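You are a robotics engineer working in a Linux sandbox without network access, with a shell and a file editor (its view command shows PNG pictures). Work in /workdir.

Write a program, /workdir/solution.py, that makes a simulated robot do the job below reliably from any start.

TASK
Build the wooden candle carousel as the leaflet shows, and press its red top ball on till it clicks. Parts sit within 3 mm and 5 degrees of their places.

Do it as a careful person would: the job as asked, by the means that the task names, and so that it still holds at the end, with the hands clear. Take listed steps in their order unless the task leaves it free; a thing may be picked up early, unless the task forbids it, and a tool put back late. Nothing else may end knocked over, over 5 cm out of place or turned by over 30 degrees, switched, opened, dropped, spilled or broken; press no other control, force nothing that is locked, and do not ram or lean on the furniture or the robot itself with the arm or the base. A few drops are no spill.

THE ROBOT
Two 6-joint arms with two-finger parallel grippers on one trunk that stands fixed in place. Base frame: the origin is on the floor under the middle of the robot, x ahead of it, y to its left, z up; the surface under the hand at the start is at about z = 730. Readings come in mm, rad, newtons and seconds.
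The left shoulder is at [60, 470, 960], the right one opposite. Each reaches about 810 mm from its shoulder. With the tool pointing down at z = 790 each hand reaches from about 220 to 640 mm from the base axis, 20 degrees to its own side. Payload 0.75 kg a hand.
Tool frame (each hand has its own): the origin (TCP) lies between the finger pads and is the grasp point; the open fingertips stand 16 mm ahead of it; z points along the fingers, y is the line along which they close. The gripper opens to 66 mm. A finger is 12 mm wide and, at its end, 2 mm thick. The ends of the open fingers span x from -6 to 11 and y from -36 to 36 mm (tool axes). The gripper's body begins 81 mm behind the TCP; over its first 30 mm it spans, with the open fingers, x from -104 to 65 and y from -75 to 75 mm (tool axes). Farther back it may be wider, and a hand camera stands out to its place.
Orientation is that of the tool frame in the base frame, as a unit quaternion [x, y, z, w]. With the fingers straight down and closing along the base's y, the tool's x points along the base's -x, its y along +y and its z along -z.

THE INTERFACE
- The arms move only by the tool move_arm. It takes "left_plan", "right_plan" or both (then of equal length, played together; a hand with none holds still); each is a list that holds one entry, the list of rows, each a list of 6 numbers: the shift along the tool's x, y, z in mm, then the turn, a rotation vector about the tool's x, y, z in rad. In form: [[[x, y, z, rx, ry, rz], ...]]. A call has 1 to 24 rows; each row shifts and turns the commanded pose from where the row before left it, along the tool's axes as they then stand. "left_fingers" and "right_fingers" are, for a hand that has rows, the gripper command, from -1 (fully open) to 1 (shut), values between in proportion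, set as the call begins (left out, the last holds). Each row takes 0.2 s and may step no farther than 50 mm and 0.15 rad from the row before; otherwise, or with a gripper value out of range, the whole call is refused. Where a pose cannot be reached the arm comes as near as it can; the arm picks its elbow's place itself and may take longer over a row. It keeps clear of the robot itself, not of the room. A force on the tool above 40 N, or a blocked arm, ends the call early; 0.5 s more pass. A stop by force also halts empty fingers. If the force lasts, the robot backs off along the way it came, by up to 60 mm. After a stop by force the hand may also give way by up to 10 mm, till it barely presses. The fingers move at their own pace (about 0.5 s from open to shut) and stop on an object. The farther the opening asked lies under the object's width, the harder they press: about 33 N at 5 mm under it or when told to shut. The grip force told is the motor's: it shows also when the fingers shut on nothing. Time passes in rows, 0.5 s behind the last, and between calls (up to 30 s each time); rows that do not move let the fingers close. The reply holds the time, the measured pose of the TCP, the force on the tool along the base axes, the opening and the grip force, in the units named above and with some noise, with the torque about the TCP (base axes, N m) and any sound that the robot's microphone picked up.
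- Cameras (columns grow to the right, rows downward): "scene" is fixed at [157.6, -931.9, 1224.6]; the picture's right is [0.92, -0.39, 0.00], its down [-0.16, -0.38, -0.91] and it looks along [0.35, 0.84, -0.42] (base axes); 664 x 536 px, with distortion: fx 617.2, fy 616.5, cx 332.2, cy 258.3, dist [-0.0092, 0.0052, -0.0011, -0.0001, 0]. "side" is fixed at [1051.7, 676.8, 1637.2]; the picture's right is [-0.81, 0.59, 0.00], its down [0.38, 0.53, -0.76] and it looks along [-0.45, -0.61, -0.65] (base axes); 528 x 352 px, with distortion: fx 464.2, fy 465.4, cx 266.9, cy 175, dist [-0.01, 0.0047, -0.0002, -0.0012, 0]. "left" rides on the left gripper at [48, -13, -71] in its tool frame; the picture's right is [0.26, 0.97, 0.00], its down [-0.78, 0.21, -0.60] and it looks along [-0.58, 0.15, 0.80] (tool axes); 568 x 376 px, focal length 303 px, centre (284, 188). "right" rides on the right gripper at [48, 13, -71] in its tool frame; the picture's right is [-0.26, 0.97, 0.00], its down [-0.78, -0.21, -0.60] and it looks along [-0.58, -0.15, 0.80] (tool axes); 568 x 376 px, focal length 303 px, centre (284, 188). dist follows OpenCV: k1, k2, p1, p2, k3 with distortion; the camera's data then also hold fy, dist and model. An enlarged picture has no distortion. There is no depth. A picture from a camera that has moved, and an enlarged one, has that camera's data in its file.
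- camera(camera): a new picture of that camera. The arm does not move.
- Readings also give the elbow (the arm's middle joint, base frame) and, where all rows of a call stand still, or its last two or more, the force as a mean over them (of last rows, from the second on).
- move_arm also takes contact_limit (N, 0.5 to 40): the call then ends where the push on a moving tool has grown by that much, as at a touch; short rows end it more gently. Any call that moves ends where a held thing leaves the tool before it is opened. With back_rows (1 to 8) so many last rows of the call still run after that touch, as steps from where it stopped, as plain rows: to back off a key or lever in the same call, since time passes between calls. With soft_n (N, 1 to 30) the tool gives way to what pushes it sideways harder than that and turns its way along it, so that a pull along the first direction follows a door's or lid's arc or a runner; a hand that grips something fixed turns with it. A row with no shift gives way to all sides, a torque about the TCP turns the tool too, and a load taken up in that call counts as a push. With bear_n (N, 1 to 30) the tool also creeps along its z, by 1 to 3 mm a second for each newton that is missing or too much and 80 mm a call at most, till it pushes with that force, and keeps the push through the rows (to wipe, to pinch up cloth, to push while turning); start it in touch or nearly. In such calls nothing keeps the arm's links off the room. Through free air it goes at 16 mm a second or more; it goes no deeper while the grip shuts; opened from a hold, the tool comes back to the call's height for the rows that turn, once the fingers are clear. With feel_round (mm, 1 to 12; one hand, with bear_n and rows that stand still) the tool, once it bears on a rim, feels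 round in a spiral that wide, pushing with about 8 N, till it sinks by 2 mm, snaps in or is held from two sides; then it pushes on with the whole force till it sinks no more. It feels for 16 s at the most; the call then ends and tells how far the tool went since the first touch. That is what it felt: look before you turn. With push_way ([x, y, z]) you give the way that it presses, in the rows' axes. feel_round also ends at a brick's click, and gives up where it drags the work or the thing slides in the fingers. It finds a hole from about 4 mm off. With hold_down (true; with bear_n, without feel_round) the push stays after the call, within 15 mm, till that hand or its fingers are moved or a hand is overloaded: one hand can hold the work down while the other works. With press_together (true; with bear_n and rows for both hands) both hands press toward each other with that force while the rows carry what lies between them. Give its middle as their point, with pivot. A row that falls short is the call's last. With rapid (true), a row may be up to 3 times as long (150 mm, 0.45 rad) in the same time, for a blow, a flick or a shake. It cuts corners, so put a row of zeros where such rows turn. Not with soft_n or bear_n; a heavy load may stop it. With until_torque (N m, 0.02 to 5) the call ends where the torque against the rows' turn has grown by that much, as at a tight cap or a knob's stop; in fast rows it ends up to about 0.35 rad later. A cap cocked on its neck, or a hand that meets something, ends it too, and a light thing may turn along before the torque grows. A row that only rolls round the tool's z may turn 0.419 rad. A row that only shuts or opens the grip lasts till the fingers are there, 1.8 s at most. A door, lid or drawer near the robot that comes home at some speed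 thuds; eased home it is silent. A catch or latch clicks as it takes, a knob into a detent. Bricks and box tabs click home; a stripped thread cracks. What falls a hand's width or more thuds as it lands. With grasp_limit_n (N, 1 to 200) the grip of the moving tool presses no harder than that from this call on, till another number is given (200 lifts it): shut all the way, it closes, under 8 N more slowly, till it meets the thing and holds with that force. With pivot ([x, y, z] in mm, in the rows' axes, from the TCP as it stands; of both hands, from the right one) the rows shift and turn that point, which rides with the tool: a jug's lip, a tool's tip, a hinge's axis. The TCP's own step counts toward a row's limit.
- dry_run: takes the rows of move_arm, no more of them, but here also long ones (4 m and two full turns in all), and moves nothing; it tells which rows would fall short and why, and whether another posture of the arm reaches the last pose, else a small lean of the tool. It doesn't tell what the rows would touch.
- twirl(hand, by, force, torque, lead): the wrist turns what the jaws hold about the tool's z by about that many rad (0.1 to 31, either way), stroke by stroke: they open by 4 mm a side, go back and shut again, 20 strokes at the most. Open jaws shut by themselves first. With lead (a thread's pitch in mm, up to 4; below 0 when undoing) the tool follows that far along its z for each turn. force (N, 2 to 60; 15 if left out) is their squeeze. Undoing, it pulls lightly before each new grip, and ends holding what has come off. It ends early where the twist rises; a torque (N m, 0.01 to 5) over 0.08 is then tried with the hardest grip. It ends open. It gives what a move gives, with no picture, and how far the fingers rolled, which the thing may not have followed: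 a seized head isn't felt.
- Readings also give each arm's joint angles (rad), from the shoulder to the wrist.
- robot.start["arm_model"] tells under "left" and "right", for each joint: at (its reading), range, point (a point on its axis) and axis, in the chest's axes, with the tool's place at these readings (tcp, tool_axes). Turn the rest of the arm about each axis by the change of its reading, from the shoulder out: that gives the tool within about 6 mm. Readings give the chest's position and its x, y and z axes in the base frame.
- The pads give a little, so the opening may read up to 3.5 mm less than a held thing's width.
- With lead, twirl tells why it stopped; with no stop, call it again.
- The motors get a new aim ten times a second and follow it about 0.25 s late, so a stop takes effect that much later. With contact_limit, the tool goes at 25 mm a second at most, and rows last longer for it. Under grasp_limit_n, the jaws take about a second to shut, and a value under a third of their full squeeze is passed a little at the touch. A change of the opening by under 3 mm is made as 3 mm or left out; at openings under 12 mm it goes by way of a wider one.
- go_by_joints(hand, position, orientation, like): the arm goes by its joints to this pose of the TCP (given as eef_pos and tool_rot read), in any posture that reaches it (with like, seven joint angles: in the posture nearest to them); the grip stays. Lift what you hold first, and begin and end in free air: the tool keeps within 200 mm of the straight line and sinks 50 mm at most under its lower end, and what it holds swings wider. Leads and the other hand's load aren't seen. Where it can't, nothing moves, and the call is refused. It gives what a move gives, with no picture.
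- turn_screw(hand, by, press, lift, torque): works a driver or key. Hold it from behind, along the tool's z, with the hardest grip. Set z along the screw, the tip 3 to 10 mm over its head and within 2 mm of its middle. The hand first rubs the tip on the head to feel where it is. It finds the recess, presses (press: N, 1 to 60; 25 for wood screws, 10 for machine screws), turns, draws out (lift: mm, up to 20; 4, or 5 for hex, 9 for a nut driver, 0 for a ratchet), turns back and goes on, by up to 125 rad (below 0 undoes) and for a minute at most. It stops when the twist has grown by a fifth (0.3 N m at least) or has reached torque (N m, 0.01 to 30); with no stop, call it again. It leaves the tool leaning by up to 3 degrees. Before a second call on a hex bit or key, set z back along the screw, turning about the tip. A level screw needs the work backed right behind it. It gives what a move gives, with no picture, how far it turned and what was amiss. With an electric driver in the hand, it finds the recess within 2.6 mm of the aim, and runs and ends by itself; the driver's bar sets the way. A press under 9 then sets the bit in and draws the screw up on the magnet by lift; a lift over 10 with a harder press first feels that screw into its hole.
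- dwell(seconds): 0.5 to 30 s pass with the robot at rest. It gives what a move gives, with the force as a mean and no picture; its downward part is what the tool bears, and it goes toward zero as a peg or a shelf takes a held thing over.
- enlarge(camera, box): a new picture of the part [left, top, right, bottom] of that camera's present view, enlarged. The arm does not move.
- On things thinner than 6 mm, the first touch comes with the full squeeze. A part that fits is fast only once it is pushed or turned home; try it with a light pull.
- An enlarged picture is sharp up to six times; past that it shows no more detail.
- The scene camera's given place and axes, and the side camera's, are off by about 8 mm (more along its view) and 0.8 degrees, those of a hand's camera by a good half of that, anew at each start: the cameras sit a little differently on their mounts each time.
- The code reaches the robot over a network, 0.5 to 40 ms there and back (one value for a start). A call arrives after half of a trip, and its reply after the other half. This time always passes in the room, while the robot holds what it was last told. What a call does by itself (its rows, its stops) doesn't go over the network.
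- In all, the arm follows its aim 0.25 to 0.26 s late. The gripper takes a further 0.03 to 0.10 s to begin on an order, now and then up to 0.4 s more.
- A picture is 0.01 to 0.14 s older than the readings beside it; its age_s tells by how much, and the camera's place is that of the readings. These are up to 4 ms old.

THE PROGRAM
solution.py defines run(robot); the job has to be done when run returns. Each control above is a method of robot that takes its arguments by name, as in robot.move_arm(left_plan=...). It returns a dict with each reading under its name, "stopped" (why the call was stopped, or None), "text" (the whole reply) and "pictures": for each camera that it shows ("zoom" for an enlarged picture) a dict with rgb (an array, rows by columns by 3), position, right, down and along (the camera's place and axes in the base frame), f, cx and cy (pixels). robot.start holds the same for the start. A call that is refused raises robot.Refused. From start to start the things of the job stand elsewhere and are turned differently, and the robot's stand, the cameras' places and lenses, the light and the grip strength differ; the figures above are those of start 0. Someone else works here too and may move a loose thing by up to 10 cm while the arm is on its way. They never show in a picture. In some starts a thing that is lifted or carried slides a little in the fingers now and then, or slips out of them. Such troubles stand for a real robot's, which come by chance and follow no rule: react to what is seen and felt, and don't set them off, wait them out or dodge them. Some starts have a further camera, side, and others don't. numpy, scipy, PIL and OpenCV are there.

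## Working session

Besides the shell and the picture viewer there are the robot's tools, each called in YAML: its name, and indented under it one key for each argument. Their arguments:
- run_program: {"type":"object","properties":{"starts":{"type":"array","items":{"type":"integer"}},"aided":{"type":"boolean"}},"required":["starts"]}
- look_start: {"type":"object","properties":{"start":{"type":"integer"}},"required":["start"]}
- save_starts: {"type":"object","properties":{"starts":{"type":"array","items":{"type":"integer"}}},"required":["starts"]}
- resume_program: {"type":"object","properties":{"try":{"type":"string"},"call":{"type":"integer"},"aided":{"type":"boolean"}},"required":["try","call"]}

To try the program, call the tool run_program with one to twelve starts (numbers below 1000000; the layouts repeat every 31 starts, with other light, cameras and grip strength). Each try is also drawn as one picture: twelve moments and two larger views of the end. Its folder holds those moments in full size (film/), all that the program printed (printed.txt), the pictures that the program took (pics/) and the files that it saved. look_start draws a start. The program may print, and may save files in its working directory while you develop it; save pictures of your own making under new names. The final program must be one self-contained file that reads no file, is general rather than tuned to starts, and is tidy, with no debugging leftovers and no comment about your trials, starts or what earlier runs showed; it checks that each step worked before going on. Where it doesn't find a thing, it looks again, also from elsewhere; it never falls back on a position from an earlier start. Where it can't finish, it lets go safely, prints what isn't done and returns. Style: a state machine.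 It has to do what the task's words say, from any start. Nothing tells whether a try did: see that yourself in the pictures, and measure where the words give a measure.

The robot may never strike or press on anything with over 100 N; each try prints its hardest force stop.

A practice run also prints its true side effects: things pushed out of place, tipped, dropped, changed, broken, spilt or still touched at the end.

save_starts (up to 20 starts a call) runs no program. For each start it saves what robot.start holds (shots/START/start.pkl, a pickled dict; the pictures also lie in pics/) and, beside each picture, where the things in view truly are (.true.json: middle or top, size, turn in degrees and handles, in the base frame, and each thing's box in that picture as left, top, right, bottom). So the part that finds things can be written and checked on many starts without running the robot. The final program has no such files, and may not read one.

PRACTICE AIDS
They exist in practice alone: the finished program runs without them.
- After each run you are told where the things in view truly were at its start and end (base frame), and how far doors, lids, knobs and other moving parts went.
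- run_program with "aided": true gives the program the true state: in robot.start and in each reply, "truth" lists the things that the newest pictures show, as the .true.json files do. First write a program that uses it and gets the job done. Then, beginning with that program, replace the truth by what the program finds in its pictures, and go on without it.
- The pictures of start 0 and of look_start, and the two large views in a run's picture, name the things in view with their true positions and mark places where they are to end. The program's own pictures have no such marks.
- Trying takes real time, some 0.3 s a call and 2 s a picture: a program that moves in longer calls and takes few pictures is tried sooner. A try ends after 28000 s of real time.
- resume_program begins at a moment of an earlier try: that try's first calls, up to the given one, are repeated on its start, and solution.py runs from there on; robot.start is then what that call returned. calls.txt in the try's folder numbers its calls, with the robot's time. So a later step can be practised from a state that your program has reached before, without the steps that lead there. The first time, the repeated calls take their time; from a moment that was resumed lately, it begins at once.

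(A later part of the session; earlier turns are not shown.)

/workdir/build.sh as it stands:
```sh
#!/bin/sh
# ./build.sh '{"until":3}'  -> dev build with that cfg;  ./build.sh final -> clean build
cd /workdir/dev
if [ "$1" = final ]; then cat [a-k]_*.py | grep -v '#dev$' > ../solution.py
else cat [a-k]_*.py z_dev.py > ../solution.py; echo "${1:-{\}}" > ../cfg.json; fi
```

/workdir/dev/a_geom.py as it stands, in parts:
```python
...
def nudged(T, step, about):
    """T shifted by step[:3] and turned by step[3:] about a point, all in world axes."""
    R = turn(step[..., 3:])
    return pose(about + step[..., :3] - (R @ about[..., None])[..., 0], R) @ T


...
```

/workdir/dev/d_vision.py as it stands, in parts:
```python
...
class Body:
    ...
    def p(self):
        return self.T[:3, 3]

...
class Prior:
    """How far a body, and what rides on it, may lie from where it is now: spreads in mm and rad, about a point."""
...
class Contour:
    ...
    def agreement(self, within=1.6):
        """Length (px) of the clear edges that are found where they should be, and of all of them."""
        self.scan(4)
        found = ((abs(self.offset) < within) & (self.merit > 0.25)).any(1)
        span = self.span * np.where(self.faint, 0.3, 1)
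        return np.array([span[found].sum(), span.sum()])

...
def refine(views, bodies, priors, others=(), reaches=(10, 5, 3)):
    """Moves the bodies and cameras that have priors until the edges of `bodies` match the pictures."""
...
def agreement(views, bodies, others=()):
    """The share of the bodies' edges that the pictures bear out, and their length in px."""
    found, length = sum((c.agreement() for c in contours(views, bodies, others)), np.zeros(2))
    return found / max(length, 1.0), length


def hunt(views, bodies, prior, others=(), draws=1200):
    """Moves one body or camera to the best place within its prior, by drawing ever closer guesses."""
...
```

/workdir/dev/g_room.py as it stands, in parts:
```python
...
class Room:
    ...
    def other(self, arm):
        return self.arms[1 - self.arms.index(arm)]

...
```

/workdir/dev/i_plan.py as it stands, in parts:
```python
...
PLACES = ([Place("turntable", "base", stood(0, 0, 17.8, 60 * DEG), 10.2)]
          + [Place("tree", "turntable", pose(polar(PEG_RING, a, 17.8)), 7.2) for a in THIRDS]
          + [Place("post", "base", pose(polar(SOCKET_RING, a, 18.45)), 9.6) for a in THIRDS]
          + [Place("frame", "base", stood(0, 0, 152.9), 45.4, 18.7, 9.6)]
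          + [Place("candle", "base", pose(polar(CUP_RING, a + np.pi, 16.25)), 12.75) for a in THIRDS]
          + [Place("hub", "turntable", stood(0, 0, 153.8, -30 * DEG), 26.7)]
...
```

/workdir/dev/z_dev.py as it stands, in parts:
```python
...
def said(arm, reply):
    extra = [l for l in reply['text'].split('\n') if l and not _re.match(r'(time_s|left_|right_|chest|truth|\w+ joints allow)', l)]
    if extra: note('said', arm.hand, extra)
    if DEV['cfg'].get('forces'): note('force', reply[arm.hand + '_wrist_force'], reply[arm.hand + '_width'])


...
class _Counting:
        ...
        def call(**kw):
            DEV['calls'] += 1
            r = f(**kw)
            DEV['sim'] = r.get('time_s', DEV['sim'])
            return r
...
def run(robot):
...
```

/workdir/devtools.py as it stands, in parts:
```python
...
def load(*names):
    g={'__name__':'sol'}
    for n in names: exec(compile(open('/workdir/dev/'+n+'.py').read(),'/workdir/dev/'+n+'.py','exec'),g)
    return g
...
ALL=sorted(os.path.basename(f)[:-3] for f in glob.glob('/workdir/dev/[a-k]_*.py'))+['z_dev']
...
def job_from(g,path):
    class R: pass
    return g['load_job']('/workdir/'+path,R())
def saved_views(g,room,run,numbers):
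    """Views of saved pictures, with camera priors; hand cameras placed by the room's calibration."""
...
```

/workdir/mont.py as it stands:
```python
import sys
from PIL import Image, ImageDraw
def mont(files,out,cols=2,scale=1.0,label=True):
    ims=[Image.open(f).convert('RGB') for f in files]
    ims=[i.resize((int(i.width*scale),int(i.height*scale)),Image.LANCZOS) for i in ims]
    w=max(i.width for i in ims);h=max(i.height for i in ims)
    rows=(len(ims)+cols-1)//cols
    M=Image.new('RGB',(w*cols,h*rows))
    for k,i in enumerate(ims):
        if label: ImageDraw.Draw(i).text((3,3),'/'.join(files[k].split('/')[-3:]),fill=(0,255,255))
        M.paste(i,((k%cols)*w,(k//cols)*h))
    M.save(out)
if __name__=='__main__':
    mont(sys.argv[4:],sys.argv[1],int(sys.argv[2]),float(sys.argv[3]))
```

resume_program:
  try: "024_start17"
  call: 926

```text
start 17: the program ran to its end; ended at 1918 s after 730 calls; force stops 0; side effects: cc vane is still touched; picture: runs/029_start17/film.png
truly, at the start (base frame, mm): carousel base middle [535.0, 0.0, 744.0], turned -90.0 degrees; carousel turntable middle [605.0, -327.0, 829.0], turned -90.0 degrees; little fir tree middle [560.0, 207.0, 767.0], turned -90.0 degrees; turned post middle [470.0, -172.0, 811.0], turned -90.0 degrees; small red candle middle [405.0, -172.0, 773.0], turned -90.0 degrees; little fir tree middle [560.0, 152.0, 767.0], turned -90.0 degrees; turned post middle [470.0, -252.0, 811.0], turned -90.0 degrees; small red candle middle [405.0, -252.0, 773.0], turned -90.0 degrees; little fir tree middle [620.0, 180.0, 767.0], turned -90.0 degrees; turned post middle [470.0, -332.0, 811.0], turned -90.0 degrees; small red candle middle [405.0, -332.0, 773.0], turned -90.0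 degrees; three-armed top frame middle [592.0, -200.0, 751.0], turned -90.0 degrees; vane hub middle [364.0, 121.0, 746.0], turned 121.0 degrees; wooden vane middle [400.0, 310.0, 756.0], turned -90.0 degrees; wooden vane middle [446.0, 310.0, 756.0], turned -90.0 degrees; wooden vane middle [492.0, 310.0, 756.0], turned -90.0 degrees
truly, at the end (base frame, mm): carousel base middle [535.0, 0.0, 744.0], turned -90.0 degrees; carousel turntable middle [535.0, 0.0, 838.0], turned 151.0 degrees; little fir tree middle [548.0, -22.0, 795.0], turned 47.0 degrees; turned post middle [593.0, 0.0, 820.0], turned -166.0 degrees; small red candle middle [572.0, -65.0, 781.0], turned 46.0 degrees; little fir tree middle [547.0, 22.0, 795.0], turned 121.0 degrees; turned post middle [505.0, 50.0, 820.0], turned 149.0 degrees; small red candle middle [572.0, 65.0, 781.0], turned 165.0 degrees; little fir tree middle [509.0, 0.0, 795.0], turned -133.0 degrees; turned post middle [506.0, -50.0, 820.0], turned -136.0 degrees; small red candle middle [460.0, 0.0, 781.0], turned 105.0 degrees; three-armed top frame middle [549.0, 0.0, 888.0], turned -90.0 degrees; vane hub middle [535.0, 0.0, 911.0], turned 87.0 degrees; wooden vane middle [588.0, -36.0, 921.0], turned -33.0 degrees; wooden vane middle [481.0, 36.0, 918.0], turned 147.0 degrees; wooden vane middle [538.0, 65.0, 917.0], turned 87.0 degrees
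```

```bash
cd /workdir; r=$(ls -d runs/*_start17 | tail -1); ./sm ${r#runs/} | cut -c1-260; cat tmp/p1.out
```

```text
029_start17
 926-982 139r vane l-30(1.11) seen4 st7 push low0.77 [0.1 -0.3 0.8 0.1 4.0 -0.1] True
 982-1034 126r vane l-45(1.2) seen4 st7 push low0.79 [0.3 0.0 0.7 0.4 3.6 -0.1] True
 1034-1149 211r vane l-45(2.27) seen6 st20 push low0.64 [0.5 -0.1 1.0 1.7 4.1 0.3] True 1034:SETBACK a ball is no longer where it was
 1149-1223 172r vane l-30(3.2)@-60.0 vane l-30(1.1) seen4 st11 push low0.81 [0.2 0.3 0.9 -0.2 4.1 0.3] True 1164:EV turned -60.0 [np.float64(-0.5719434763277198), np.float64(-3.6308653584362687)]
 1223-1304 212r vane l-30(3.21)@-60.0 vane l-30(1.11) seen5 st10 push low0.76 [0.7 0.3 0.8 0.3 4.2 0.3] True 1239:EV turned -60.0 [np.float64(-0.2635008214671304), np.float64(-2.2944922626805435)]
 1304-1433 295r vane l20(27.7) vane l-45(6.52)@60.0 vane l-45(4.35) seen4 st6 push low0.21 [-2.1 12.1 -0.7 -5.2 4.5 -15.2] False 1325:SETBACK the vane had to be laid down 1376:EV turned 60.0 [np.float64(1.104133728447313), np.float64(-5.700797981546328)] 1426:
 1433-1656 550r vane l-45(5.76) vane NNone(inf) vane r14(32.68) vane r-45(3.86)@-60.0 vane r-45(1.75) seen0 st0 1433:SETBACK the vane does not sit in its place 1480:SETBACK the vane is no longer where it was 1520:SETBACK no way to take the vane 1575:SETBACK no
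 total 1918s 1705r
0 [ 535. -139.] 347s | tu R-15(0) | tr R45(2) R-45(4) @R120L-15>-75(12) | po R45(1) R-15(0) R30(0) | fr R-30(3) | ca R52>-60(13) R30(1) R30(1) | hu R-15(2) | va R33(6) L15>-60(11) L30>-45(13) @R60L15>-60(12) @R60L15>-60(12) L-33!seat(30) | ba R-45(2)
2 [ 487. -168.] 401s | tu R0(0) | tr R30(1) R30(1) L-60(5) | po R30(0) R-15(0) R30(0) | fr R-30(3) | ca R38>-68(11) R30(1) R30(1) | hu R0(2) | va R-45(3) L-45(5) L15>-60(12) @R60L15>-60(11) @R60L15>-60(11) @R60L15>-60(11) | ba L-60(9)
5 [482. -10.] 332s | tu R-30(0) | tr L30(1) L-45(1) R45(2) | po R60(1) R-15(0) R45(1) | fr R-30(3) | ca R38(1) L-45(1) R30(1) | hu L-30(2) | va L-30(1) L-30(1) L-45(2) L-45(3) @L60L30(1) @L-60@L-60L-20(6) | ba L30(2)
7 [ 487. -102.] 372s | tu R-30(0) | tr R45(1) L-45(3) R45(3) | po R45(1) R-15(0) R30(0) | fr R-30(3) | ca R38>-68(10) R30(1) R30(1) | hu R-30(2) | va L-45(1) L-45(2) @L-60L-45(3) @R-90L-45(2) @R-60L-30(3) L15>-60(12) | ba @R30L-90>-15(13)
```

```bash
cd /workdir && V="review\| look \|  step\|  seen" W=150 ./lg 029_start17 1300 75; grep "raised" runs/029_start17/log.txt | cut -c1-80
```

```text
1304 built [0.7 0.3 0.8 0.3 4.2 0.3] True
1304 ===== choose
1304 plan vane 27.7 left 20 0.0
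1304 ===== fetch
1312 at grasp [0.1 0.2 -0.4 -0.1 0.1 -0.1]
1313 width 10.9 of 12.2
1318 ===== carry
1318 carry inf 25.0 None
1318 ===== put_aside
1325 SETBACK the vane had to be laid down
1325 ===== recover
1326 ===== search
1363 missing []
1363 ===== choose
1363 plan vane 6.52 left -45 60.0
1363 ===== turn
1370 at grasp [0.4 -0.6 0.1 -0.4 -0.1 0.1]
1376 EV turned 60.0 [np.float64(1.104133728447313) np.float64(-5.700797981546328)]
1376 ===== choose
1376 plan vane 4.35 left -45 0.0
1376 ===== fetch
1386 at grasp [0.5 -0.8 2.6 -0.4 0.1 -0.0]
1387 width 12.5 of 12.2
1392 ===== carry
1392 carry 1.3 1.3 None
1392 ===== fit
1426 said left ['heard: thud thud']
1433 built [-2.1 12.1 -0.7 -5.2 4.5 -15.2] False
1433 SETBACK the vane does not sit in its place
1433 ===== recover
1434 ===== search
1475 missing []
1475 ===== choose
1475 plan vane 5.76 left -45 0.0
1475 ===== fetch
1480 SETBACK the vane is no longer where it was
1480 ===== recover
1481 ===== search
1520 missing []
1520 ===== choose
1520 plan vane inf None None 0.0
1520 SETBACK no way to take the vane
1520 ===== recover
1521 ===== search
1559 missing []
1559 ===== choose
1559 plan vane 32.68 right 14 0.0
1559 ===== fetch
1567 at grasp [-0.5 -0.6 -0.1 -0.4 -0.1 0.2]
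1568 width 10.9 of 12.2
1574 ===== carry
1574 carry inf 25.0 None
1574 ===== put_aside
1575 SETBACK no free way for the right arm
1575 ===== recover
1584 ===== carry
1584 carry inf 25.0 None
1584 ===== put_aside
1591 SETBACK the vane had to be laid down
1591 ===== recover
1592 ===== search
1631 missing []
1631 ===== choose
1631 plan vane 3.86 right -45 -60.0
1631 ===== turn
1638 at grasp [0.5 -0.5 -0.4 0.1 -0.0 -0.1]
1644 EV turned -60.0 [np.float64(7.3994459718507635) np.float64(-3.897190446518041)]
1644 ===== choose
1644 plan vane 1.75 right -45 0.0
1644 ===== fetch
1650 at grasp [0.1 0.1 -1.1 -0.1 -0.1 -0.2]
1651 width 11.3 of 12.2
1656 ===== carry
1656 end base [528.9 -0.8 730.0] tilt 0.0 head -0.0
1656 end turntable [0.1 -0.4 18.3] tilt 2.5 head -52.6
[939 904s 40r] raised? 0.62 0.87 0.06
[997 968s 178r] raised? 0.49 0.8 0.03
[1178 1178s 553r] raised? 0.68 0.82 0.02
[1252 1262s 718r] raised? 0.71 0.86 -0.18
```

View /workdir/runs/029_start17/film.png

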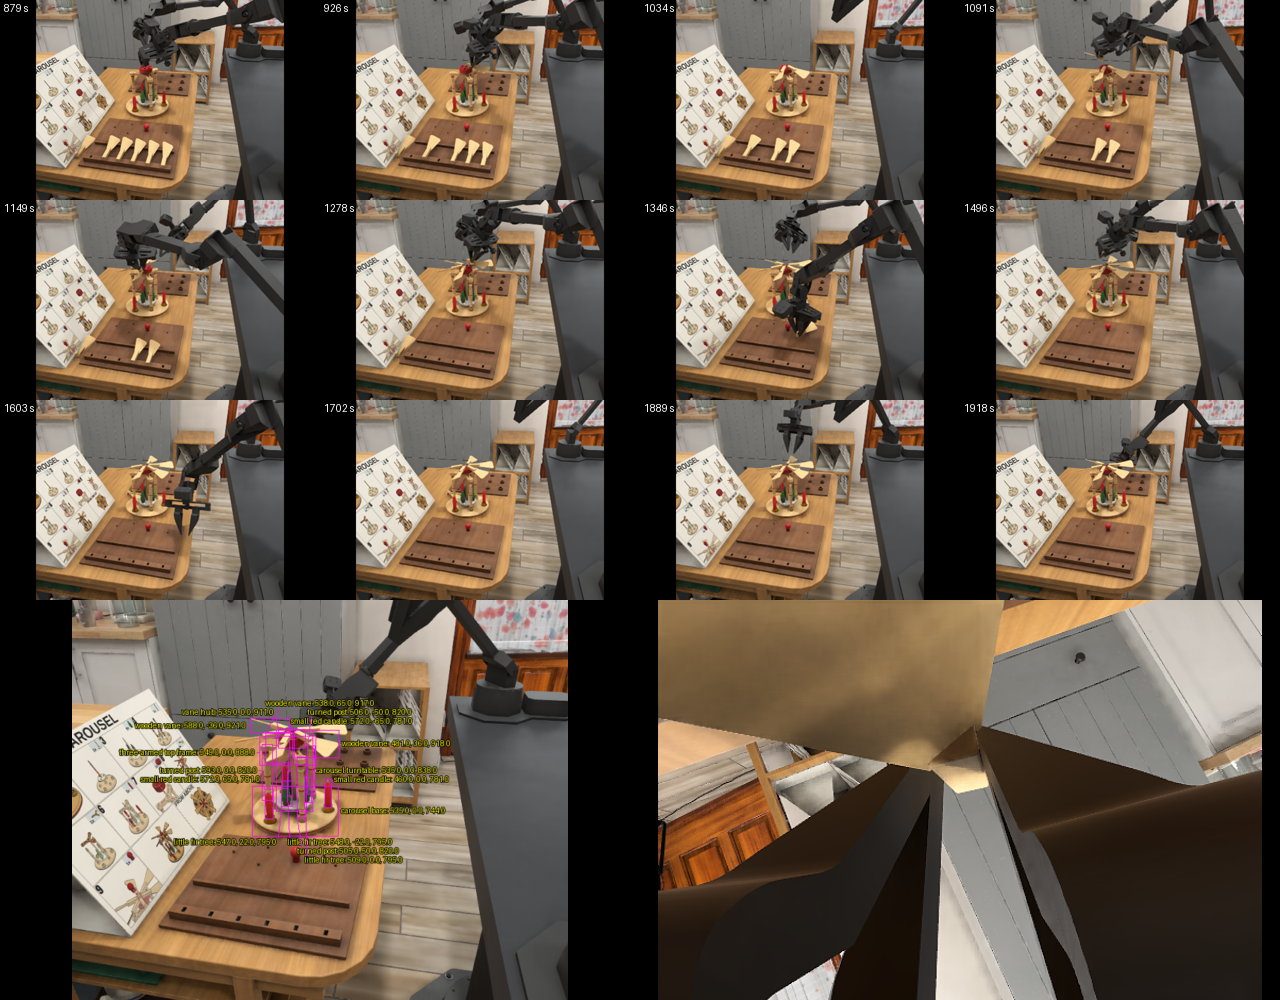

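```bash
cd /workdir && V="review" W=190 ./lg 029_start17 1376 36; ./py mont.py tmp/m.png 1 0.62 runs/029_start17/look1392.jpg runs/029_start17/look1410.jpg runs/029_start17/look1424.jpg 2>&1 | tail -1; ls runs/029_start17/look1[34]*.jpg | tr '\n' ' ' | sed 's/runs.029_start17.//g'
```

```text
1376 look hub 0.87 ri0.86/200 ri0.87/438 low 0.71/230 vane sd [0.46 0.55 0.25]
1376 EV turned 60.0 [np.float64(1.104133728447313) np.float64(-5.700797981546328)]
1376 ===== choose
1376 plan vane 4.35 left -45 0.0
1376 ===== fetch
1381 look vane 0.81 sc0.88/840 si0.86/314 le0.82/428 le0.70/789 low 0.78/2838 rack tray sd [0.12 0.29 0.15]
1386 at grasp [0.5 -0.8 2.6 -0.4 0.1 -0.0]
1387 width 12.5 of 12.2
1391 look vane 0.64 sc0.76/830 le0.55/526 le0.57/751 low 0.61/503 base sd [0.15 0.45 0.29]
1392 ===== carry
1392 carry 1.3 1.3 None
1392 ===== fit
1401 look vane 0.69 sc0.75/594 si0.77/360 le0.56/532 ri0.78/444 ri0.60/590 low 0.80/324 post sd [0.3 0.31 0.1]
1401   seen [-0.7 -2.0 0.0 -0.6 0.1 -0.6] 2.2 27.97 host tilt 2.08
1402   step 19.97 2.05 13.25
1403   step 13.4 0.23 15.16
1409 look vane 0.69 sc0.81/588 si0.66/360 le0.50/537 le0.52/551 ri0.79/518 ri0.80/808 low 0.81/775 rack tray sd [0.29 0.28 0.09]
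1409   seen [-0.4 0.7 -0.0 0.1 0.0 -0.1] 1.23 14.51 host tilt 2.1
1410   step 14.51 0.58 15.0
1411   step 7.9 1.23 6.84
1417 look vane 0.74 sc0.76/505 si0.80/373 le0.67/451 le0.64/458 ri0.82/472 ri0.76/693 low 0.78/492 post sd [0.29 0.29 0.09]
1417   seen [-0.8 0.2 -0.0 0.4 0.0 -0.4] 1.2 6.47 host tilt 2.12
1418   step 2.47 1.0 1.77
1419   step -1.0 0.61 -1.02
1425 look vane 0.78 sc0.89/406 si0.80/364 le0.60/346 le0.59/325 ri0.85/436 ri0.86/602 low 0.76/216 candle sd [0.3 0.29 0.09]
1425   seen [-0.8 0.8 0.0 -0.1 0.4 0.2] 1.16 0.12 host tilt 0.09
1426 said left ['heard: thud thud']
1433 look vane 0.21 sc0.01/389 si0.23/486 le0.07/381 le0.09/534 ri0.36/487 ri0.35/729 low 0.81/1025 vane sd [0.48 0.44 0.15]
1433 built [-2.1 12.1 -0.7 -5.2 4.5 -15.2] False
1433 SETBACK the vane does not sit in its place
1433 ===== recover
1434 ===== search
1475 missing []
1475 ===== choose
1475 plan vane 5.76 left -45 0.0
1475 ===== fetch
FileNotFoundError: [Errno 2] No such file or directory: 'runs/029_start17/look1392.jpg'
look1304.jpg look1309.jpg look1317.jpg look1322.jpg look1368.jpg look1376.jpg look1381.jpg look1391.jpg look1401.jpg look1409.jpg look1417.jpg look1425.jpg look1433.jpg look1480.jpg 
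```

```bash
cd /workdir && ./py mont.py tmp/m.png 1 0.85 runs/029_start17/look1381.jpg runs/029_start17/look1425.jpg 2>&1 | tail -1
```

```text
(no output)
```

View /workdir/tmp/m.png

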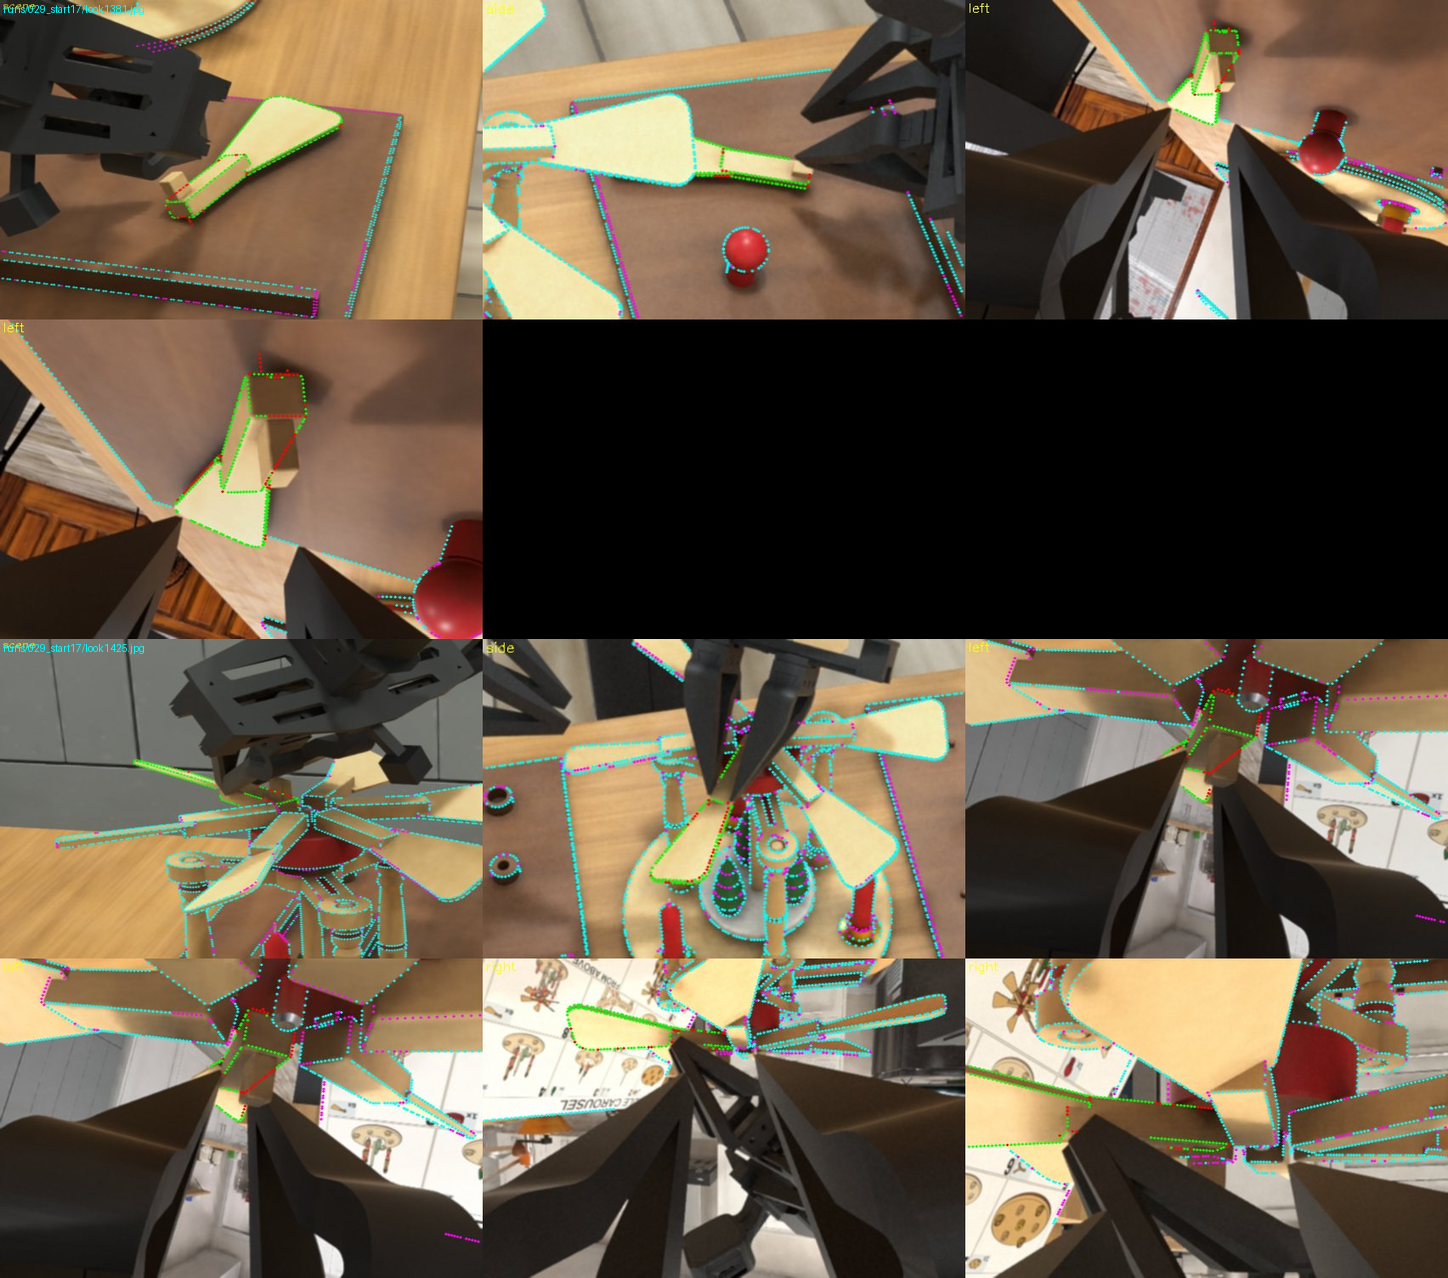

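```bash
cd /workdir && cat > tmp/x_ball.py <<'EOF'
PLACES[:]=[p for p in PLACES if p.kind!='vane']
job.state='choose'; job.run()
EOF
sed -i "s/    extra = \[l for l in reply/    if DEV['cfg'].get('raw') and reply['stopped']: note('stopped', reply['stopped'])\n    extra = [l for l in reply/" dev/z_dev.py
./build.sh '{"resume":"runs/024_start17/ck0926_fetch.pkl","script":"tmp/x_ball.py","states":5,"forces":1,"raw":1}'
```

```text
(no output)
```

resume_program:
  try: "024_start17"
  call: 926

```text
start 17: the program ran to its end; ended at 1025 s after 172 calls; force stops 0; side effects: cc ball is still touched; picture: runs/030_start17/film.png
truly, at the start (base frame, mm): carousel base middle [535.0, 0.0, 744.0], turned -90.0 degrees; carousel turntable middle [605.0, -327.0, 829.0], turned -90.0 degrees; little fir tree middle [560.0, 207.0, 767.0], turned -90.0 degrees; turned post middle [470.0, -172.0, 811.0], turned -90.0 degrees; small red candle middle [405.0, -172.0, 773.0], turned -90.0 degrees; little fir tree middle [560.0, 152.0, 767.0], turned -90.0 degrees; turned post middle [470.0, -252.0, 811.0], turned -90.0 degrees; small red candle middle [405.0, -252.0, 773.0], turned -90.0 degrees; little fir tree middle [620.0, 180.0, 767.0], turned -90.0 degrees; turned post middle [470.0, -332.0, 811.0], turned -90.0 degrees; small red candle middle [405.0, -332.0, 773.0], turned -90.0 degrees; three-armed top frame middle [592.0, -200.0, 751.0], turned -90.0 degrees; vane hub middle [364.0, 121.0, 746.0], turned 121.0 degrees; wooden vane middle [400.0, 310.0, 756.0], turned -90.0 degrees; wooden vane middle [446.0, 310.0, 756.0], turned -90.0 degrees; wooden vane middle [492.0, 310.0, 756.0], turned -90.0 degrees
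truly, at the end (base frame, mm): carousel base middle [535.0, 0.0, 744.0], turned -90.0 degrees; carousel turntable middle [535.0, 0.0, 838.0], turned 153.0 degrees; little fir tree middle [549.0, -21.0, 795.0], turned 50.0 degrees; turned post middle [593.0, 1.0, 820.0], turned -167.0 degrees; small red candle middle [573.0, -64.0, 781.0], turned 46.0 degrees; little fir tree middle [547.0, 23.0, 795.0], turned 124.0 degrees; turned post middle [506.0, 50.0, 820.0], turned 149.0 degrees; small red candle middle [572.0, 66.0, 781.0], turned 166.0 degrees; little fir tree middle [509.0, -1.0, 795.0], turned -130.0 degrees; turned post middle [506.0, -50.0, 820.0], turned -137.0 degrees; small red candle middle [460.0, 0.0, 781.0], turned 106.0 degrees; three-armed top frame middle [549.0, 1.0, 888.0], turned -90.0 degrees; vane hub middle [535.0, 1.0, 911.0], turned -148.0 degrees; wooden vane middle [400.0, 310.0, 756.0], turned -90.0 degrees; wooden vane middle [446.0, 310.0, 756.0], turned -90.0 degrees; wooden vane middle [492.0, 311.0, 756.0], turned -90.0 degrees
```

```bash
cd /workdir; r=$(ls -d runs/*_start17 | tail -1); V="review\| look \| end " W=140 ./lg ${r#runs/} 0 120
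```

```text
926 ===== choose
926 plan ball 1.0 left -45 0.0
926 ===== fetch
927 force [1.1 -0.5 2.7] 34.0
932 force [-4.2 3.4 3.7] 34.0
933 force [-7.4 8.0 5.0] 34.0
933 at grasp [-0.3 -0.2 0.4 -0.2 -0.0 -0.2]
934 force [-9.2 9.6 4.9] 20.7
934 width 20.7 of 21.8
935 force [8.3 -7.6 -7.8] 20.7
940 force [8.2 -9.2 -7.7] 20.7
940 ===== carry
940 carry 0.39 0.39 None
940 ===== fit
941 force [6.6 0.9 8.1] 25.6
942 force [-11.4 10.5 -1.0] 20.6
943 force [-16.1 -8.2 -0.6] 25.6
949   seen [-0.2 0.5 0.0 0.1 0.2 -0.5] 0.52 25.85 host tilt 0.06
950 force [1.2 -0.5 4.8] 20.6
950   step 17.85 1.25 17.37
951 force [1.7 -2.5 5.2] 20.6
951   step 11.7 0.56 10.85
957   seen [-2.5 1.3 0.0 0.1 0.1 -0.2] 2.79 9.65 host tilt 0.14
958 force [-9.4 9.4 0.0] 20.6
958   step 10.7 1.33 9.46
959 force [-7.7 6.2 -3.8] 20.6
959   step 10.7 0.34 10.95
965   seen [0.1 0.4 0.0 0.5 0.9 0.2] 0.37 11.32 host tilt 0.1
966 force [7.0 -7.1 2.3] 20.6
966   step 5.2 1.08 7.85
967 force [8.0 -6.7 3.4] 20.6
967   step 5.2 0.63 6.83
968 force [6.5 -6.9 2.6] 20.6
968   step 4.33 0.68 6.53
974   seen [-0.3 -0.4 -0.0 -0.3 -0.0 -0.4] 0.56 6.27 host tilt 0.23
975 force [5.5 -6.3 1.7] 20.6
975   step 3.77 0.81 5.47
981   seen [-0.6 -0.0 0.0 -0.2 0.1 -0.5] 0.6 5.79 host tilt 0.32
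982 force [8.9 -6.7 2.2] 20.6
982   step 1.79 0.45 2.13
983 force [11.5 -10.7 5.5] 20.6
983   step -1.0 1.26 1.66
984 force [-0.5 1.1 0.2] 20.6
984   step -1.0 0.05 1.62
984 push 4
985 force [-3.0 1.9 9.7] 20.6
986 force [-5.4 6.0 -2.3] 20.6
992   seen [-0.8 0.8 0.0 0.2 0.7 -0.5] 1.12 2.31 host tilt 0.22
993 force [10.2 -9.4 4.3] 20.6
993   step -1.0 0.97 2.34
994 force [11.5 -10.2 6.3] 20.6
994   step -1.0 1.25 2.27
994 push 9
995 force [8.8 -7.5 16.5] 20.6
996 force [-2.4 2.6 -1.5] 20.6
1002   seen [-0.9 1.3 0.0 -0.2 0.0 -0.4] 1.58 2.63 host tilt 0.02
1003 force [11.7 -10.7 6.1] 20.6
1003   step -1.0 1.29 2.62
1004 force [12.3 -10.6 5.1] 20.6
1004   step -1.0 1.3 2.61
1004 push 15
1005 said left ['heard: snap']
1005 force [7.4 -7.6 21.6] 20.6
1006 force [6.5 -3.5 0.0] 20.6
1011   seen [-0.9 1.3 -0.0 -2.0 -1.7 -0.3] 1.53 1.9 host tilt 1.6
1012 force [-12.1 10.7 0.4] 20.6
1012   step -1.0 0.86 1.87
1013 force [-11.5 12.6 -0.2] 20.6
1013   step -1.0 0.95 1.68
1013 push 21
1014 force [5.5 -6.0 27.1] 18.3
1015 said left ['heard: pop']
1015 force [7.3 -6.8 2.7] 18.3
1020   seen [-7.9 0.8 -0.5 1.0 15.5 -0.7] 7.96 5.58 host tilt 4.71
1021 force [6.3 -4.6 1.6] 18.3
1021   step 10.7 3.05 13.49
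1022 force [12.5 -12.3 -1.5] 18.3
1022   step 12.7 1.01 11.7
1023 force [12.1 -12.3 -1.9] 18.3
1023   step 11.7 1.01 11.96
1024 force [3.0 -1.3 -0.8] 18.3
1024   step 11.96 1.56 12.44
1029   seen [-22.9 20.7 -0.1 30.1 32.4 7.0] 30.86 16.97 host tilt 0.34
1030 force [-2.3 0.4 4.2] 18.3
1030   step 11.7 10.7 13.98
1031 force [-7.9 10.1 4.1] 18.2
1031   step 12.7 4.78 16.95
1032 force [-0.7 0.9 0.1] 18.2
1032   step 12.7 8.39 22.26
1033 force [8.9 -10.4 -7.3] 18.2
1033   step 12.7 4.94 15.7
1034 force [1.7 -0.7 -1.3] 18.2
1034   step 12.7 6.49 19.06
1039   seen [18.5 -20.6 -0.4 -26.2 -30.1 -11.7] 27.69 19.07 host tilt 0.8
1040 force [7.1 -9.4 -6.0] 18.2
1040   step 11.7 2.6 6.22
1041 force [3.8 -2.5 -5.0] 18.2
1041   step 10.7 7.69 7.71
1042 force [-7.9 8.8 2.6] 18.2
1042   step 10.7 1.56 5.81
1043 force [-3.5 5.9 -2.3] 18.2
1043   step 10.7 4.72 8.26
1044 force [-4.1 5.9 -2.6] 18.2
1044   step 10.7 2.64 7.27
1049   seen [9.9 2.2 0.5 -7.3 -19.2 -2.1] 10.16 6.71 host tilt 3.02
1050 force [-4.7 6.2 -3.7] 18.2
1050   step 10.7 4.01 14.7
1051 force [-11.7 12.6 -1.8] 18.2
1051   step 12.7 0.93 10.83
1052 force [-13.9 13.7 -1.8] 18.2
1052   step 10.83 2.31 12.14
1053 force [-6.8 5.9 -4.0] 18.2
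1053   step 12.14 0.54 11.55
1058   seen [-4.9 1.9 -0.1 -2.6 -3.8 0.9] 5.23 11.91 host tilt 1.07
1059 force [-14.1 13.1 -1.6] 18.2
1059   step 11.91 1.23 11.66
1060 force [14.7 -13.6 6.0] 18.2
1060   step 11.66 1.32 11.62
1061 force [-16.5 16.3 -4.0] 18.2
1061   step 11.62 1.64 12.03
```

```bash
cd /workdir
cat tmp/p1.out | tail -n +5; grep -c enlarge runs/029_start17/calls.txt; ls runs/029_start17/pics | grep -c "zoom.png"; head -3 runs/029_start17/calls.txt; ls runs/029_start17/pics | sort -n | head -4;  ls runs/029_start17/pics | sort -n | tail -2; tail -2 runs/029_start17/calls.txt; sed -n '/^class Contour/,$p' dev/d_vision.py
```

```text
8 [492.  -4.] 351s | tu R-30(0) | tr L45(1) L-45(1) @L-100@L-20L30(1) | po R60(1) R-15(0) R45(1) | fr R-30(3) | ca L-45(1) R38(1) R30(1) | hu L-30(1) | va L-30(1) L-30(1) L-45(2) L-45(3) @L-60L-30(1) L-45(3) | ba L-60(5)
9 [ 475. -123.] 403s | tu R-45(0) | tr R30(1) R45(1) L-45(2) | po R45(1) R-15(0) R30(0) | fr R-30(3) | ca R-30>45(11) R30(1) R30(1) | hu R-15(2) | va L-45(1) L-45(2) @R90L-45(1) @R60L-30(2) @R60L-30(7) @R120L15>-60(12) | ba @R30R-45(2)
11 [471.  -3.] 362s | tu R-30(0) | tr L30(1) L45(2) @R-120L30(1) | po R60(1) R-15(0) R45(1) | fr R-30(3) | ca L-45(1) R38(1) R30(1) | hu L-30(1) | va L-30(1) L-30(1) L-45(2) L-45(3) @L-60L-30(1) @L100@L20L15(6) | ba L-60(3)
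12 [439. -62.] 385s | tu R-15(0) | tr L30(1) L30(1) @R-120L30(1) | po R45(1) R-15(0) R30(0) | fr R-30(3) | ca R30(1) L-52(2) R30(1) | hu R-15(1) | va L-30(1) L-30(1) L-45(2) @L60L30(1) L-45(3) @R-120L-30(2) | ba L30(2)
990
448
1 0.1 s camera
2 1.6 s move_arm
3 1.6 s camera
977_zoom.json
977_zoom.png
979_zoom.json
979_zoom.png
1720_zoom.json
1720_zoom.png
1655 1916.0 s enlarge
1656 1917.7 s move_arm
class Contour:
    """The edges of a body that a view should show, sampled about evenly."""

    def __init__(self, view, body, others=(), count=300):
        self.view, self.body = view, body
        eye = apply(inv(body.T), view.camera.p)
        local, tangent, length, paint, faint = body.shape.showing(eye)
        points = apply(body.T, local)
        uv, depth = view.project(points)
        run = (view.project(points + 0.01 * tangent @ body.T[:3, :3].T)[0] - uv) * 100
        length = length * np.linalg.norm(run, axis=1)
        keep = np.flatnonzero(view.cell(uv, depth)[2] & (depth > 20))
        spacing = max(4.0, length[keep].sum() / count / 1.5)
        keep = keep[np.diff(np.r_[0, np.floor(np.cumsum(length[keep]) / spacing)]) > 0]
        keep = keep[~body.shape.hides(eye, local[keep], -0.12)]
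        for other in others:
            if other is not body and len(keep):
                back = inv(other.T)
                keep = keep[~other.shape.hides(apply(back, view.camera.p), apply(back, points[keep]), 0.6)]
        self.local, self.depth, self.paint, self.faint = local[keep], depth[keep], paint[keep], faint[keep]
        self.normal = unit(run[keep]) @ [[0, 1], [-1, 0]]
        if GREEN in self.paint:                        # a tier hardly shows against the tier behind it
            beyond = view.camera.p + view.rays(uv[keep] + self.normal * view.f / self.depth[:, None]) * (self.depth[:, None] + 60)
            self.faint |= body.shape.hides(eye, apply(inv(body.T), beyond))
        self.span = np.maximum(length[keep], spacing)

    def __len__(self):
        return len(self.local)

    def scan(self, reach):
        """Looks along each normal for edges: the few best offsets from the present place, and their merits."""
        view = self.view
        self.origin = view.project(apply(self.body.T, self.local))[0]
        offsets = np.arange(-reach - 4, reach + 5)
        line = self.origin[:, None] + offsets[:, None] * self.normal[:, None]
        side = (self.normal @ [[0, 1], [-1, 0]])[:, None]
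        strips = [cv2.remap(view.rgb, (line + k * side).astype(np.float32), None, cv2.INTER_LINEAR,
                            borderMode=cv2.BORDER_REPLICATE) for k in (-1.5, 0, 1.5)]
        strip = sum(strips) / 3
        across = np.linalg.norm(strip[:, 2:] - strip[:, :-2], axis=2) / 2
        lengthwise = np.linalg.norm(strips[2] - strips[0], axis=2)[:, 1:-1] / 3
        before, here, after = across[:, 2:-4], across[:, 3:-3], across[:, 4:-2]
        row, col, seen = view.cell(line, self.depth[:, None])
        fits = np.empty(row.shape)
        for paint in np.unique(self.paint):
            fits[self.paint == paint] = suits(strip[self.paint == paint], paint)
        fits = np.maximum(fits[:, :-8], fits[:, 2:-6])
        merit = ((here > before) & (here >= after) & (here > 1.2)) * here / (here + 4.0)
        merit *= np.clip(1.6 - 2 * lengthwise[:, 3:-3] / (here + 0.5), 0, 1) * (0.1 + 0.9 * fits) * seen[:, 4:-4]
        offset = offsets[4:-4] + 0.5 * (before - after) / np.minimum(before - 2 * here + after, -1e-6)
        best = np.argsort(-merit, 1)[:, :4]
        self.merit = np.take_along_axis(merit, best, 1)
        self.offset = np.where(self.merit > 0, np.take_along_axis(offset, best, 1), 0)

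    def match(self, spread):
        """For each sample its world point, the miss (px) of the likeliest edge, and that match's weight."""
        points = apply(self.body.T, self.local)
        moved = np.einsum("ij,ij->i", self.view.project(points)[0] - self.origin, self.normal)
        miss = self.offset - moved[:, None]
        weight = self.merit / (1 + (miss / spread) ** 2) ** 2
        pick = np.arange(len(self)), np.argmax(self.merit / (1 + (miss / spread) ** 2), 1)
        return points, miss[pick], weight[pick]

    def slopes(self, points, about):
        """How each sample moves along its normal as the body is nudged about a point."""
        R, view = self.view.camera.T[:3, :3], self.view
        local = (points - view.camera.p) @ R
        lean = -np.einsum("ij,ij->i", self.normal, local[:, :2]) / local[:, 2]
        g = (np.c_[self.normal, lean] * (view.f / local[:, 2:])) @ R.T
        return np.c_[g, np.cross(points - about, g)]

    def agreement(self, within=1.6):
        """Length (px) of the clear edges that are found where they should be, and of all of them."""
        self.scan(4)
        found = ((abs(self.offset) < within) & (self.merit > 0.25)).any(1)
        span = self.span * np.where(self.faint, 0.3, 1)
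        return np.array([span[found].sum(), span.sum()])

    def rate(self, poses, spread):
        """How well the picture suits the body at each of many poses near its present one, from 0 to 1."""
        view = self.view
        uv = view.project(apply(poses, self.local))[0]
        way = np.round(np.arctan2(self.normal[:, 1], self.normal[:, 0]) * 8 / np.pi).astype(int) % 8
        row, col, seen = view.cell(uv, self.depth)
        near = 1 / (1 + (view.edge_distance()[way, row, col] / spread) ** 2)
        row, col, _ = view.cell(uv - 3 * self.normal, 0)
        for paint in np.unique(self.paint):
            own = self.paint == paint
            near[:, own] *= 0.2 + 0.8 * view.paint(paint)[row[:, own], col[:, own]]
        score = np.where(seen, near, 0.2)
        weight = np.where(self.faint, 0.4, 1)
        return score @ weight / weight.sum()


def contours(views, bodies, others, count=300):
    found = [Contour(view, body, others, count) for view in views for body in bodies if view.covers(body)]
    return [c for c in found if len(c) >= 6]


def refine(views, bodies, priors, others=(), reaches=(10, 5, 3)):
    """Moves the bodies and cameras that have priors until the edges of `bodies` match the pictures."""
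    slot = {body: slice(6 * k, 6 * k + 6) for k, prior in enumerate(priors) for body in prior.group}
    info = np.eye(6 * len(priors))
    for reach in reaches:
        seen = contours(views, bodies, others)
        for contour in seen:
            contour.scan(reach)
        for spread in np.geomspace(reach * 0.7, max(reach * 0.25, 0.7), 4):
            info, pull = np.zeros_like(info), np.zeros(len(info))
            for prior in priors:
                k, stiff = slot[prior.body], np.linalg.inv(prior.root @ prior.root.T)
                info[k, k] += stiff
                pull[k] -= stiff @ step_between(prior.T, prior.body.T, prior.about)
            pivots = {body: apply(p.body.T @ inv(p.T), p.about) for p in priors for body in p.group}
            for contour in seen:
                points, miss, weight = contour.match(spread)
                weight = weight * np.where(contour.faint, 0.4, 1) / (4.0 * (1 + spread / 2))
                J = np.zeros((len(miss), len(info)))
                for body, sign in ((contour.body, 1), (contour.view.camera, -1)):
                    if body in slot:
                        J[:, slot[body]] += sign * contour.slopes(points, pivots[body])
                info += J.T @ (J * weight[:, None])
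                pull += J.T @ (weight * miss)
            step = np.linalg.solve(info, pull)
            for prior in priors:
                prior.put(nudged(prior.body.T, step[slot[prior.body]], pivots[prior.body]))
    spreads = np.linalg.inv(info)
    for prior in priors:
        prior.body.spread = spreads[slot[prior.body], slot[prior.body]]


def agreement(views, bodies, others=()):
    """The share of the bodies' edges that the pictures bear out, and their length in px."""
    found, length = sum((c.agreement() for c in contours(views, bodies, others)), np.zeros(2))
    return found / max(length, 1.0), length


def hunt(views, bodies, prior, others=(), draws=1200):
    """Moves one body or camera to the best place within its prior, by drawing ever closer guesses."""
    rng = np.random.default_rng(0)
    prior.put(prior.T)
    seen = contours(views, bodies, others, 110)
    if not seen:
        return 0.0
    sway = max(np.sqrt(np.mean(np.sum((c.slopes(apply(c.body.T, c.local), prior.about) @ prior.root) ** 2, 1))) for c in seen)
    steps, width = rng.normal(size=(draws, 6)), 1.0
    while True:
        change = nudged(np.eye(4), steps @ prior.root.T, prior.about)
        if prior.body.shape is None:
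            change = inv(change)
        spread = max(sway * width / 5, 2.0)
        score = sum(len(c) * c.rate(change @ c.body.T, spread) for c in seen) / sum(map(len, seen))
        order = np.argsort(0.003 * np.sum(steps ** 2, 1) - score)
        if sway * width < 5:
            prior.put(nudged(prior.T, prior.root @ steps[order[0]], prior.about))
            return score[order[0]]
        width *= 0.45
        kept = steps[order[:16]]
        steps = np.vstack([kept, np.repeat(kept, draws // 40, 0) + width * rng.normal(size=(16 * (draws // 40), 6))])
```

```bash
cd /workdir && cat >> devtools.py <<'EOF'
def look_pics(run,call):
    """Picture numbers of the run of enlarge calls that ends at this call."""
    calls=[int(l.split()[0]) for l in open(f'/workdir/runs/{run}/calls.txt') if 'enlarge' in l]
    pics=sorted(int(os.path.basename(f).split('_')[0]) for f in glob.glob(f'/workdir/runs/{run}/pics/*_zoom.png'))
    m=dict(zip(calls[::-1],pics[::-1]));out=[]
    while call in m: out.insert(0,m[call]);call-=1
    return out
EOF
cat > tmp/c3.py <<'EOF'
from devtools import *
g=load(*ALL);globals().update(g)
FL=nudged(np.eye(4),np.r_[0,0,0,np.pi*X],4.75*Z)
run='029_start17'
for f in sorted(glob.glob(f'runs/{run}/ck*_carry.pkl')):
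    n=int(f.split('ck')[1][:4]);job=job_from(g,f);room=job.room
    arm=[a for a in room.arms if a.held][0];part=arm.held
    nums=look_pics(run,n-1) or look_pics(run,n)
    room.arms=[arm,room.other(arm)]
    try: views,cams=saved_views(g,room,run,nums)
    except Exception as e: print(n,'err');continue
    bodies=room.bodies()
    for v in views: pass
    hunt(views[-2:],[part],Prior(part,2,.03),bodies);refine(views,bodies,cams+[Prior(part,2,.04)],bodies,(8,4,3))
    T=part.T;out=[]
    for TT in (T,T@FL):
        part.T=TT;s,l=agreement(views,[part],bodies);out+=['%.2f/%d w%d'%(s,l,(s-.35)*l),[int((a-.35)*b) for v in views for a,b in [agreement([v],[part],bodies)]]]
    print(n,len(views),*out)
EOF
./py tmp/c3.py
```

```text
940 4 0.95/1925 w1147 [435, 118, 282, 310] 0.77/2175 w911 [302, 95, 241, 271]
998 4 0.83/2189 w1041 [263, 121, 320, 335] 0.73/2432 w933 [191, 55, 338, 348]
1083 3 0.88/1567 w834 [264, 219, 350] 0.64/1605 w459 [265, 73, 119]
1179 4 0.95/2022 w1203 [448, 145, 298, 310] 0.79/2259 w994 [334, 127, 265, 266]
1253 4 0.93/2036 w1177 [428, 205, 265, 277] 0.78/2238 w962 [356, 154, 218, 232]
1318 3 0.83/1436 w684 [242, 218, 223] 0.83/1631 w780 [268, 244, 267]
1392 3 0.62/2108 w571 [305, 107, 158] 0.76/2109 w866 [377, 223, 265]
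1574 4 0.86/2109 w1079 [281, 316, 228, 252] 0.72/2276 w850 [197, 246, 202, 204]
1584 5 0.87/2099 w1101 [70, 106, 362, 319, 242] 0.76/2096 w861 [54, 78, 281, 241, 204]
1656 3 0.91/1386 w782 [242, 268, 271] 0.74/1542 w594 [166, 212, 216]
```

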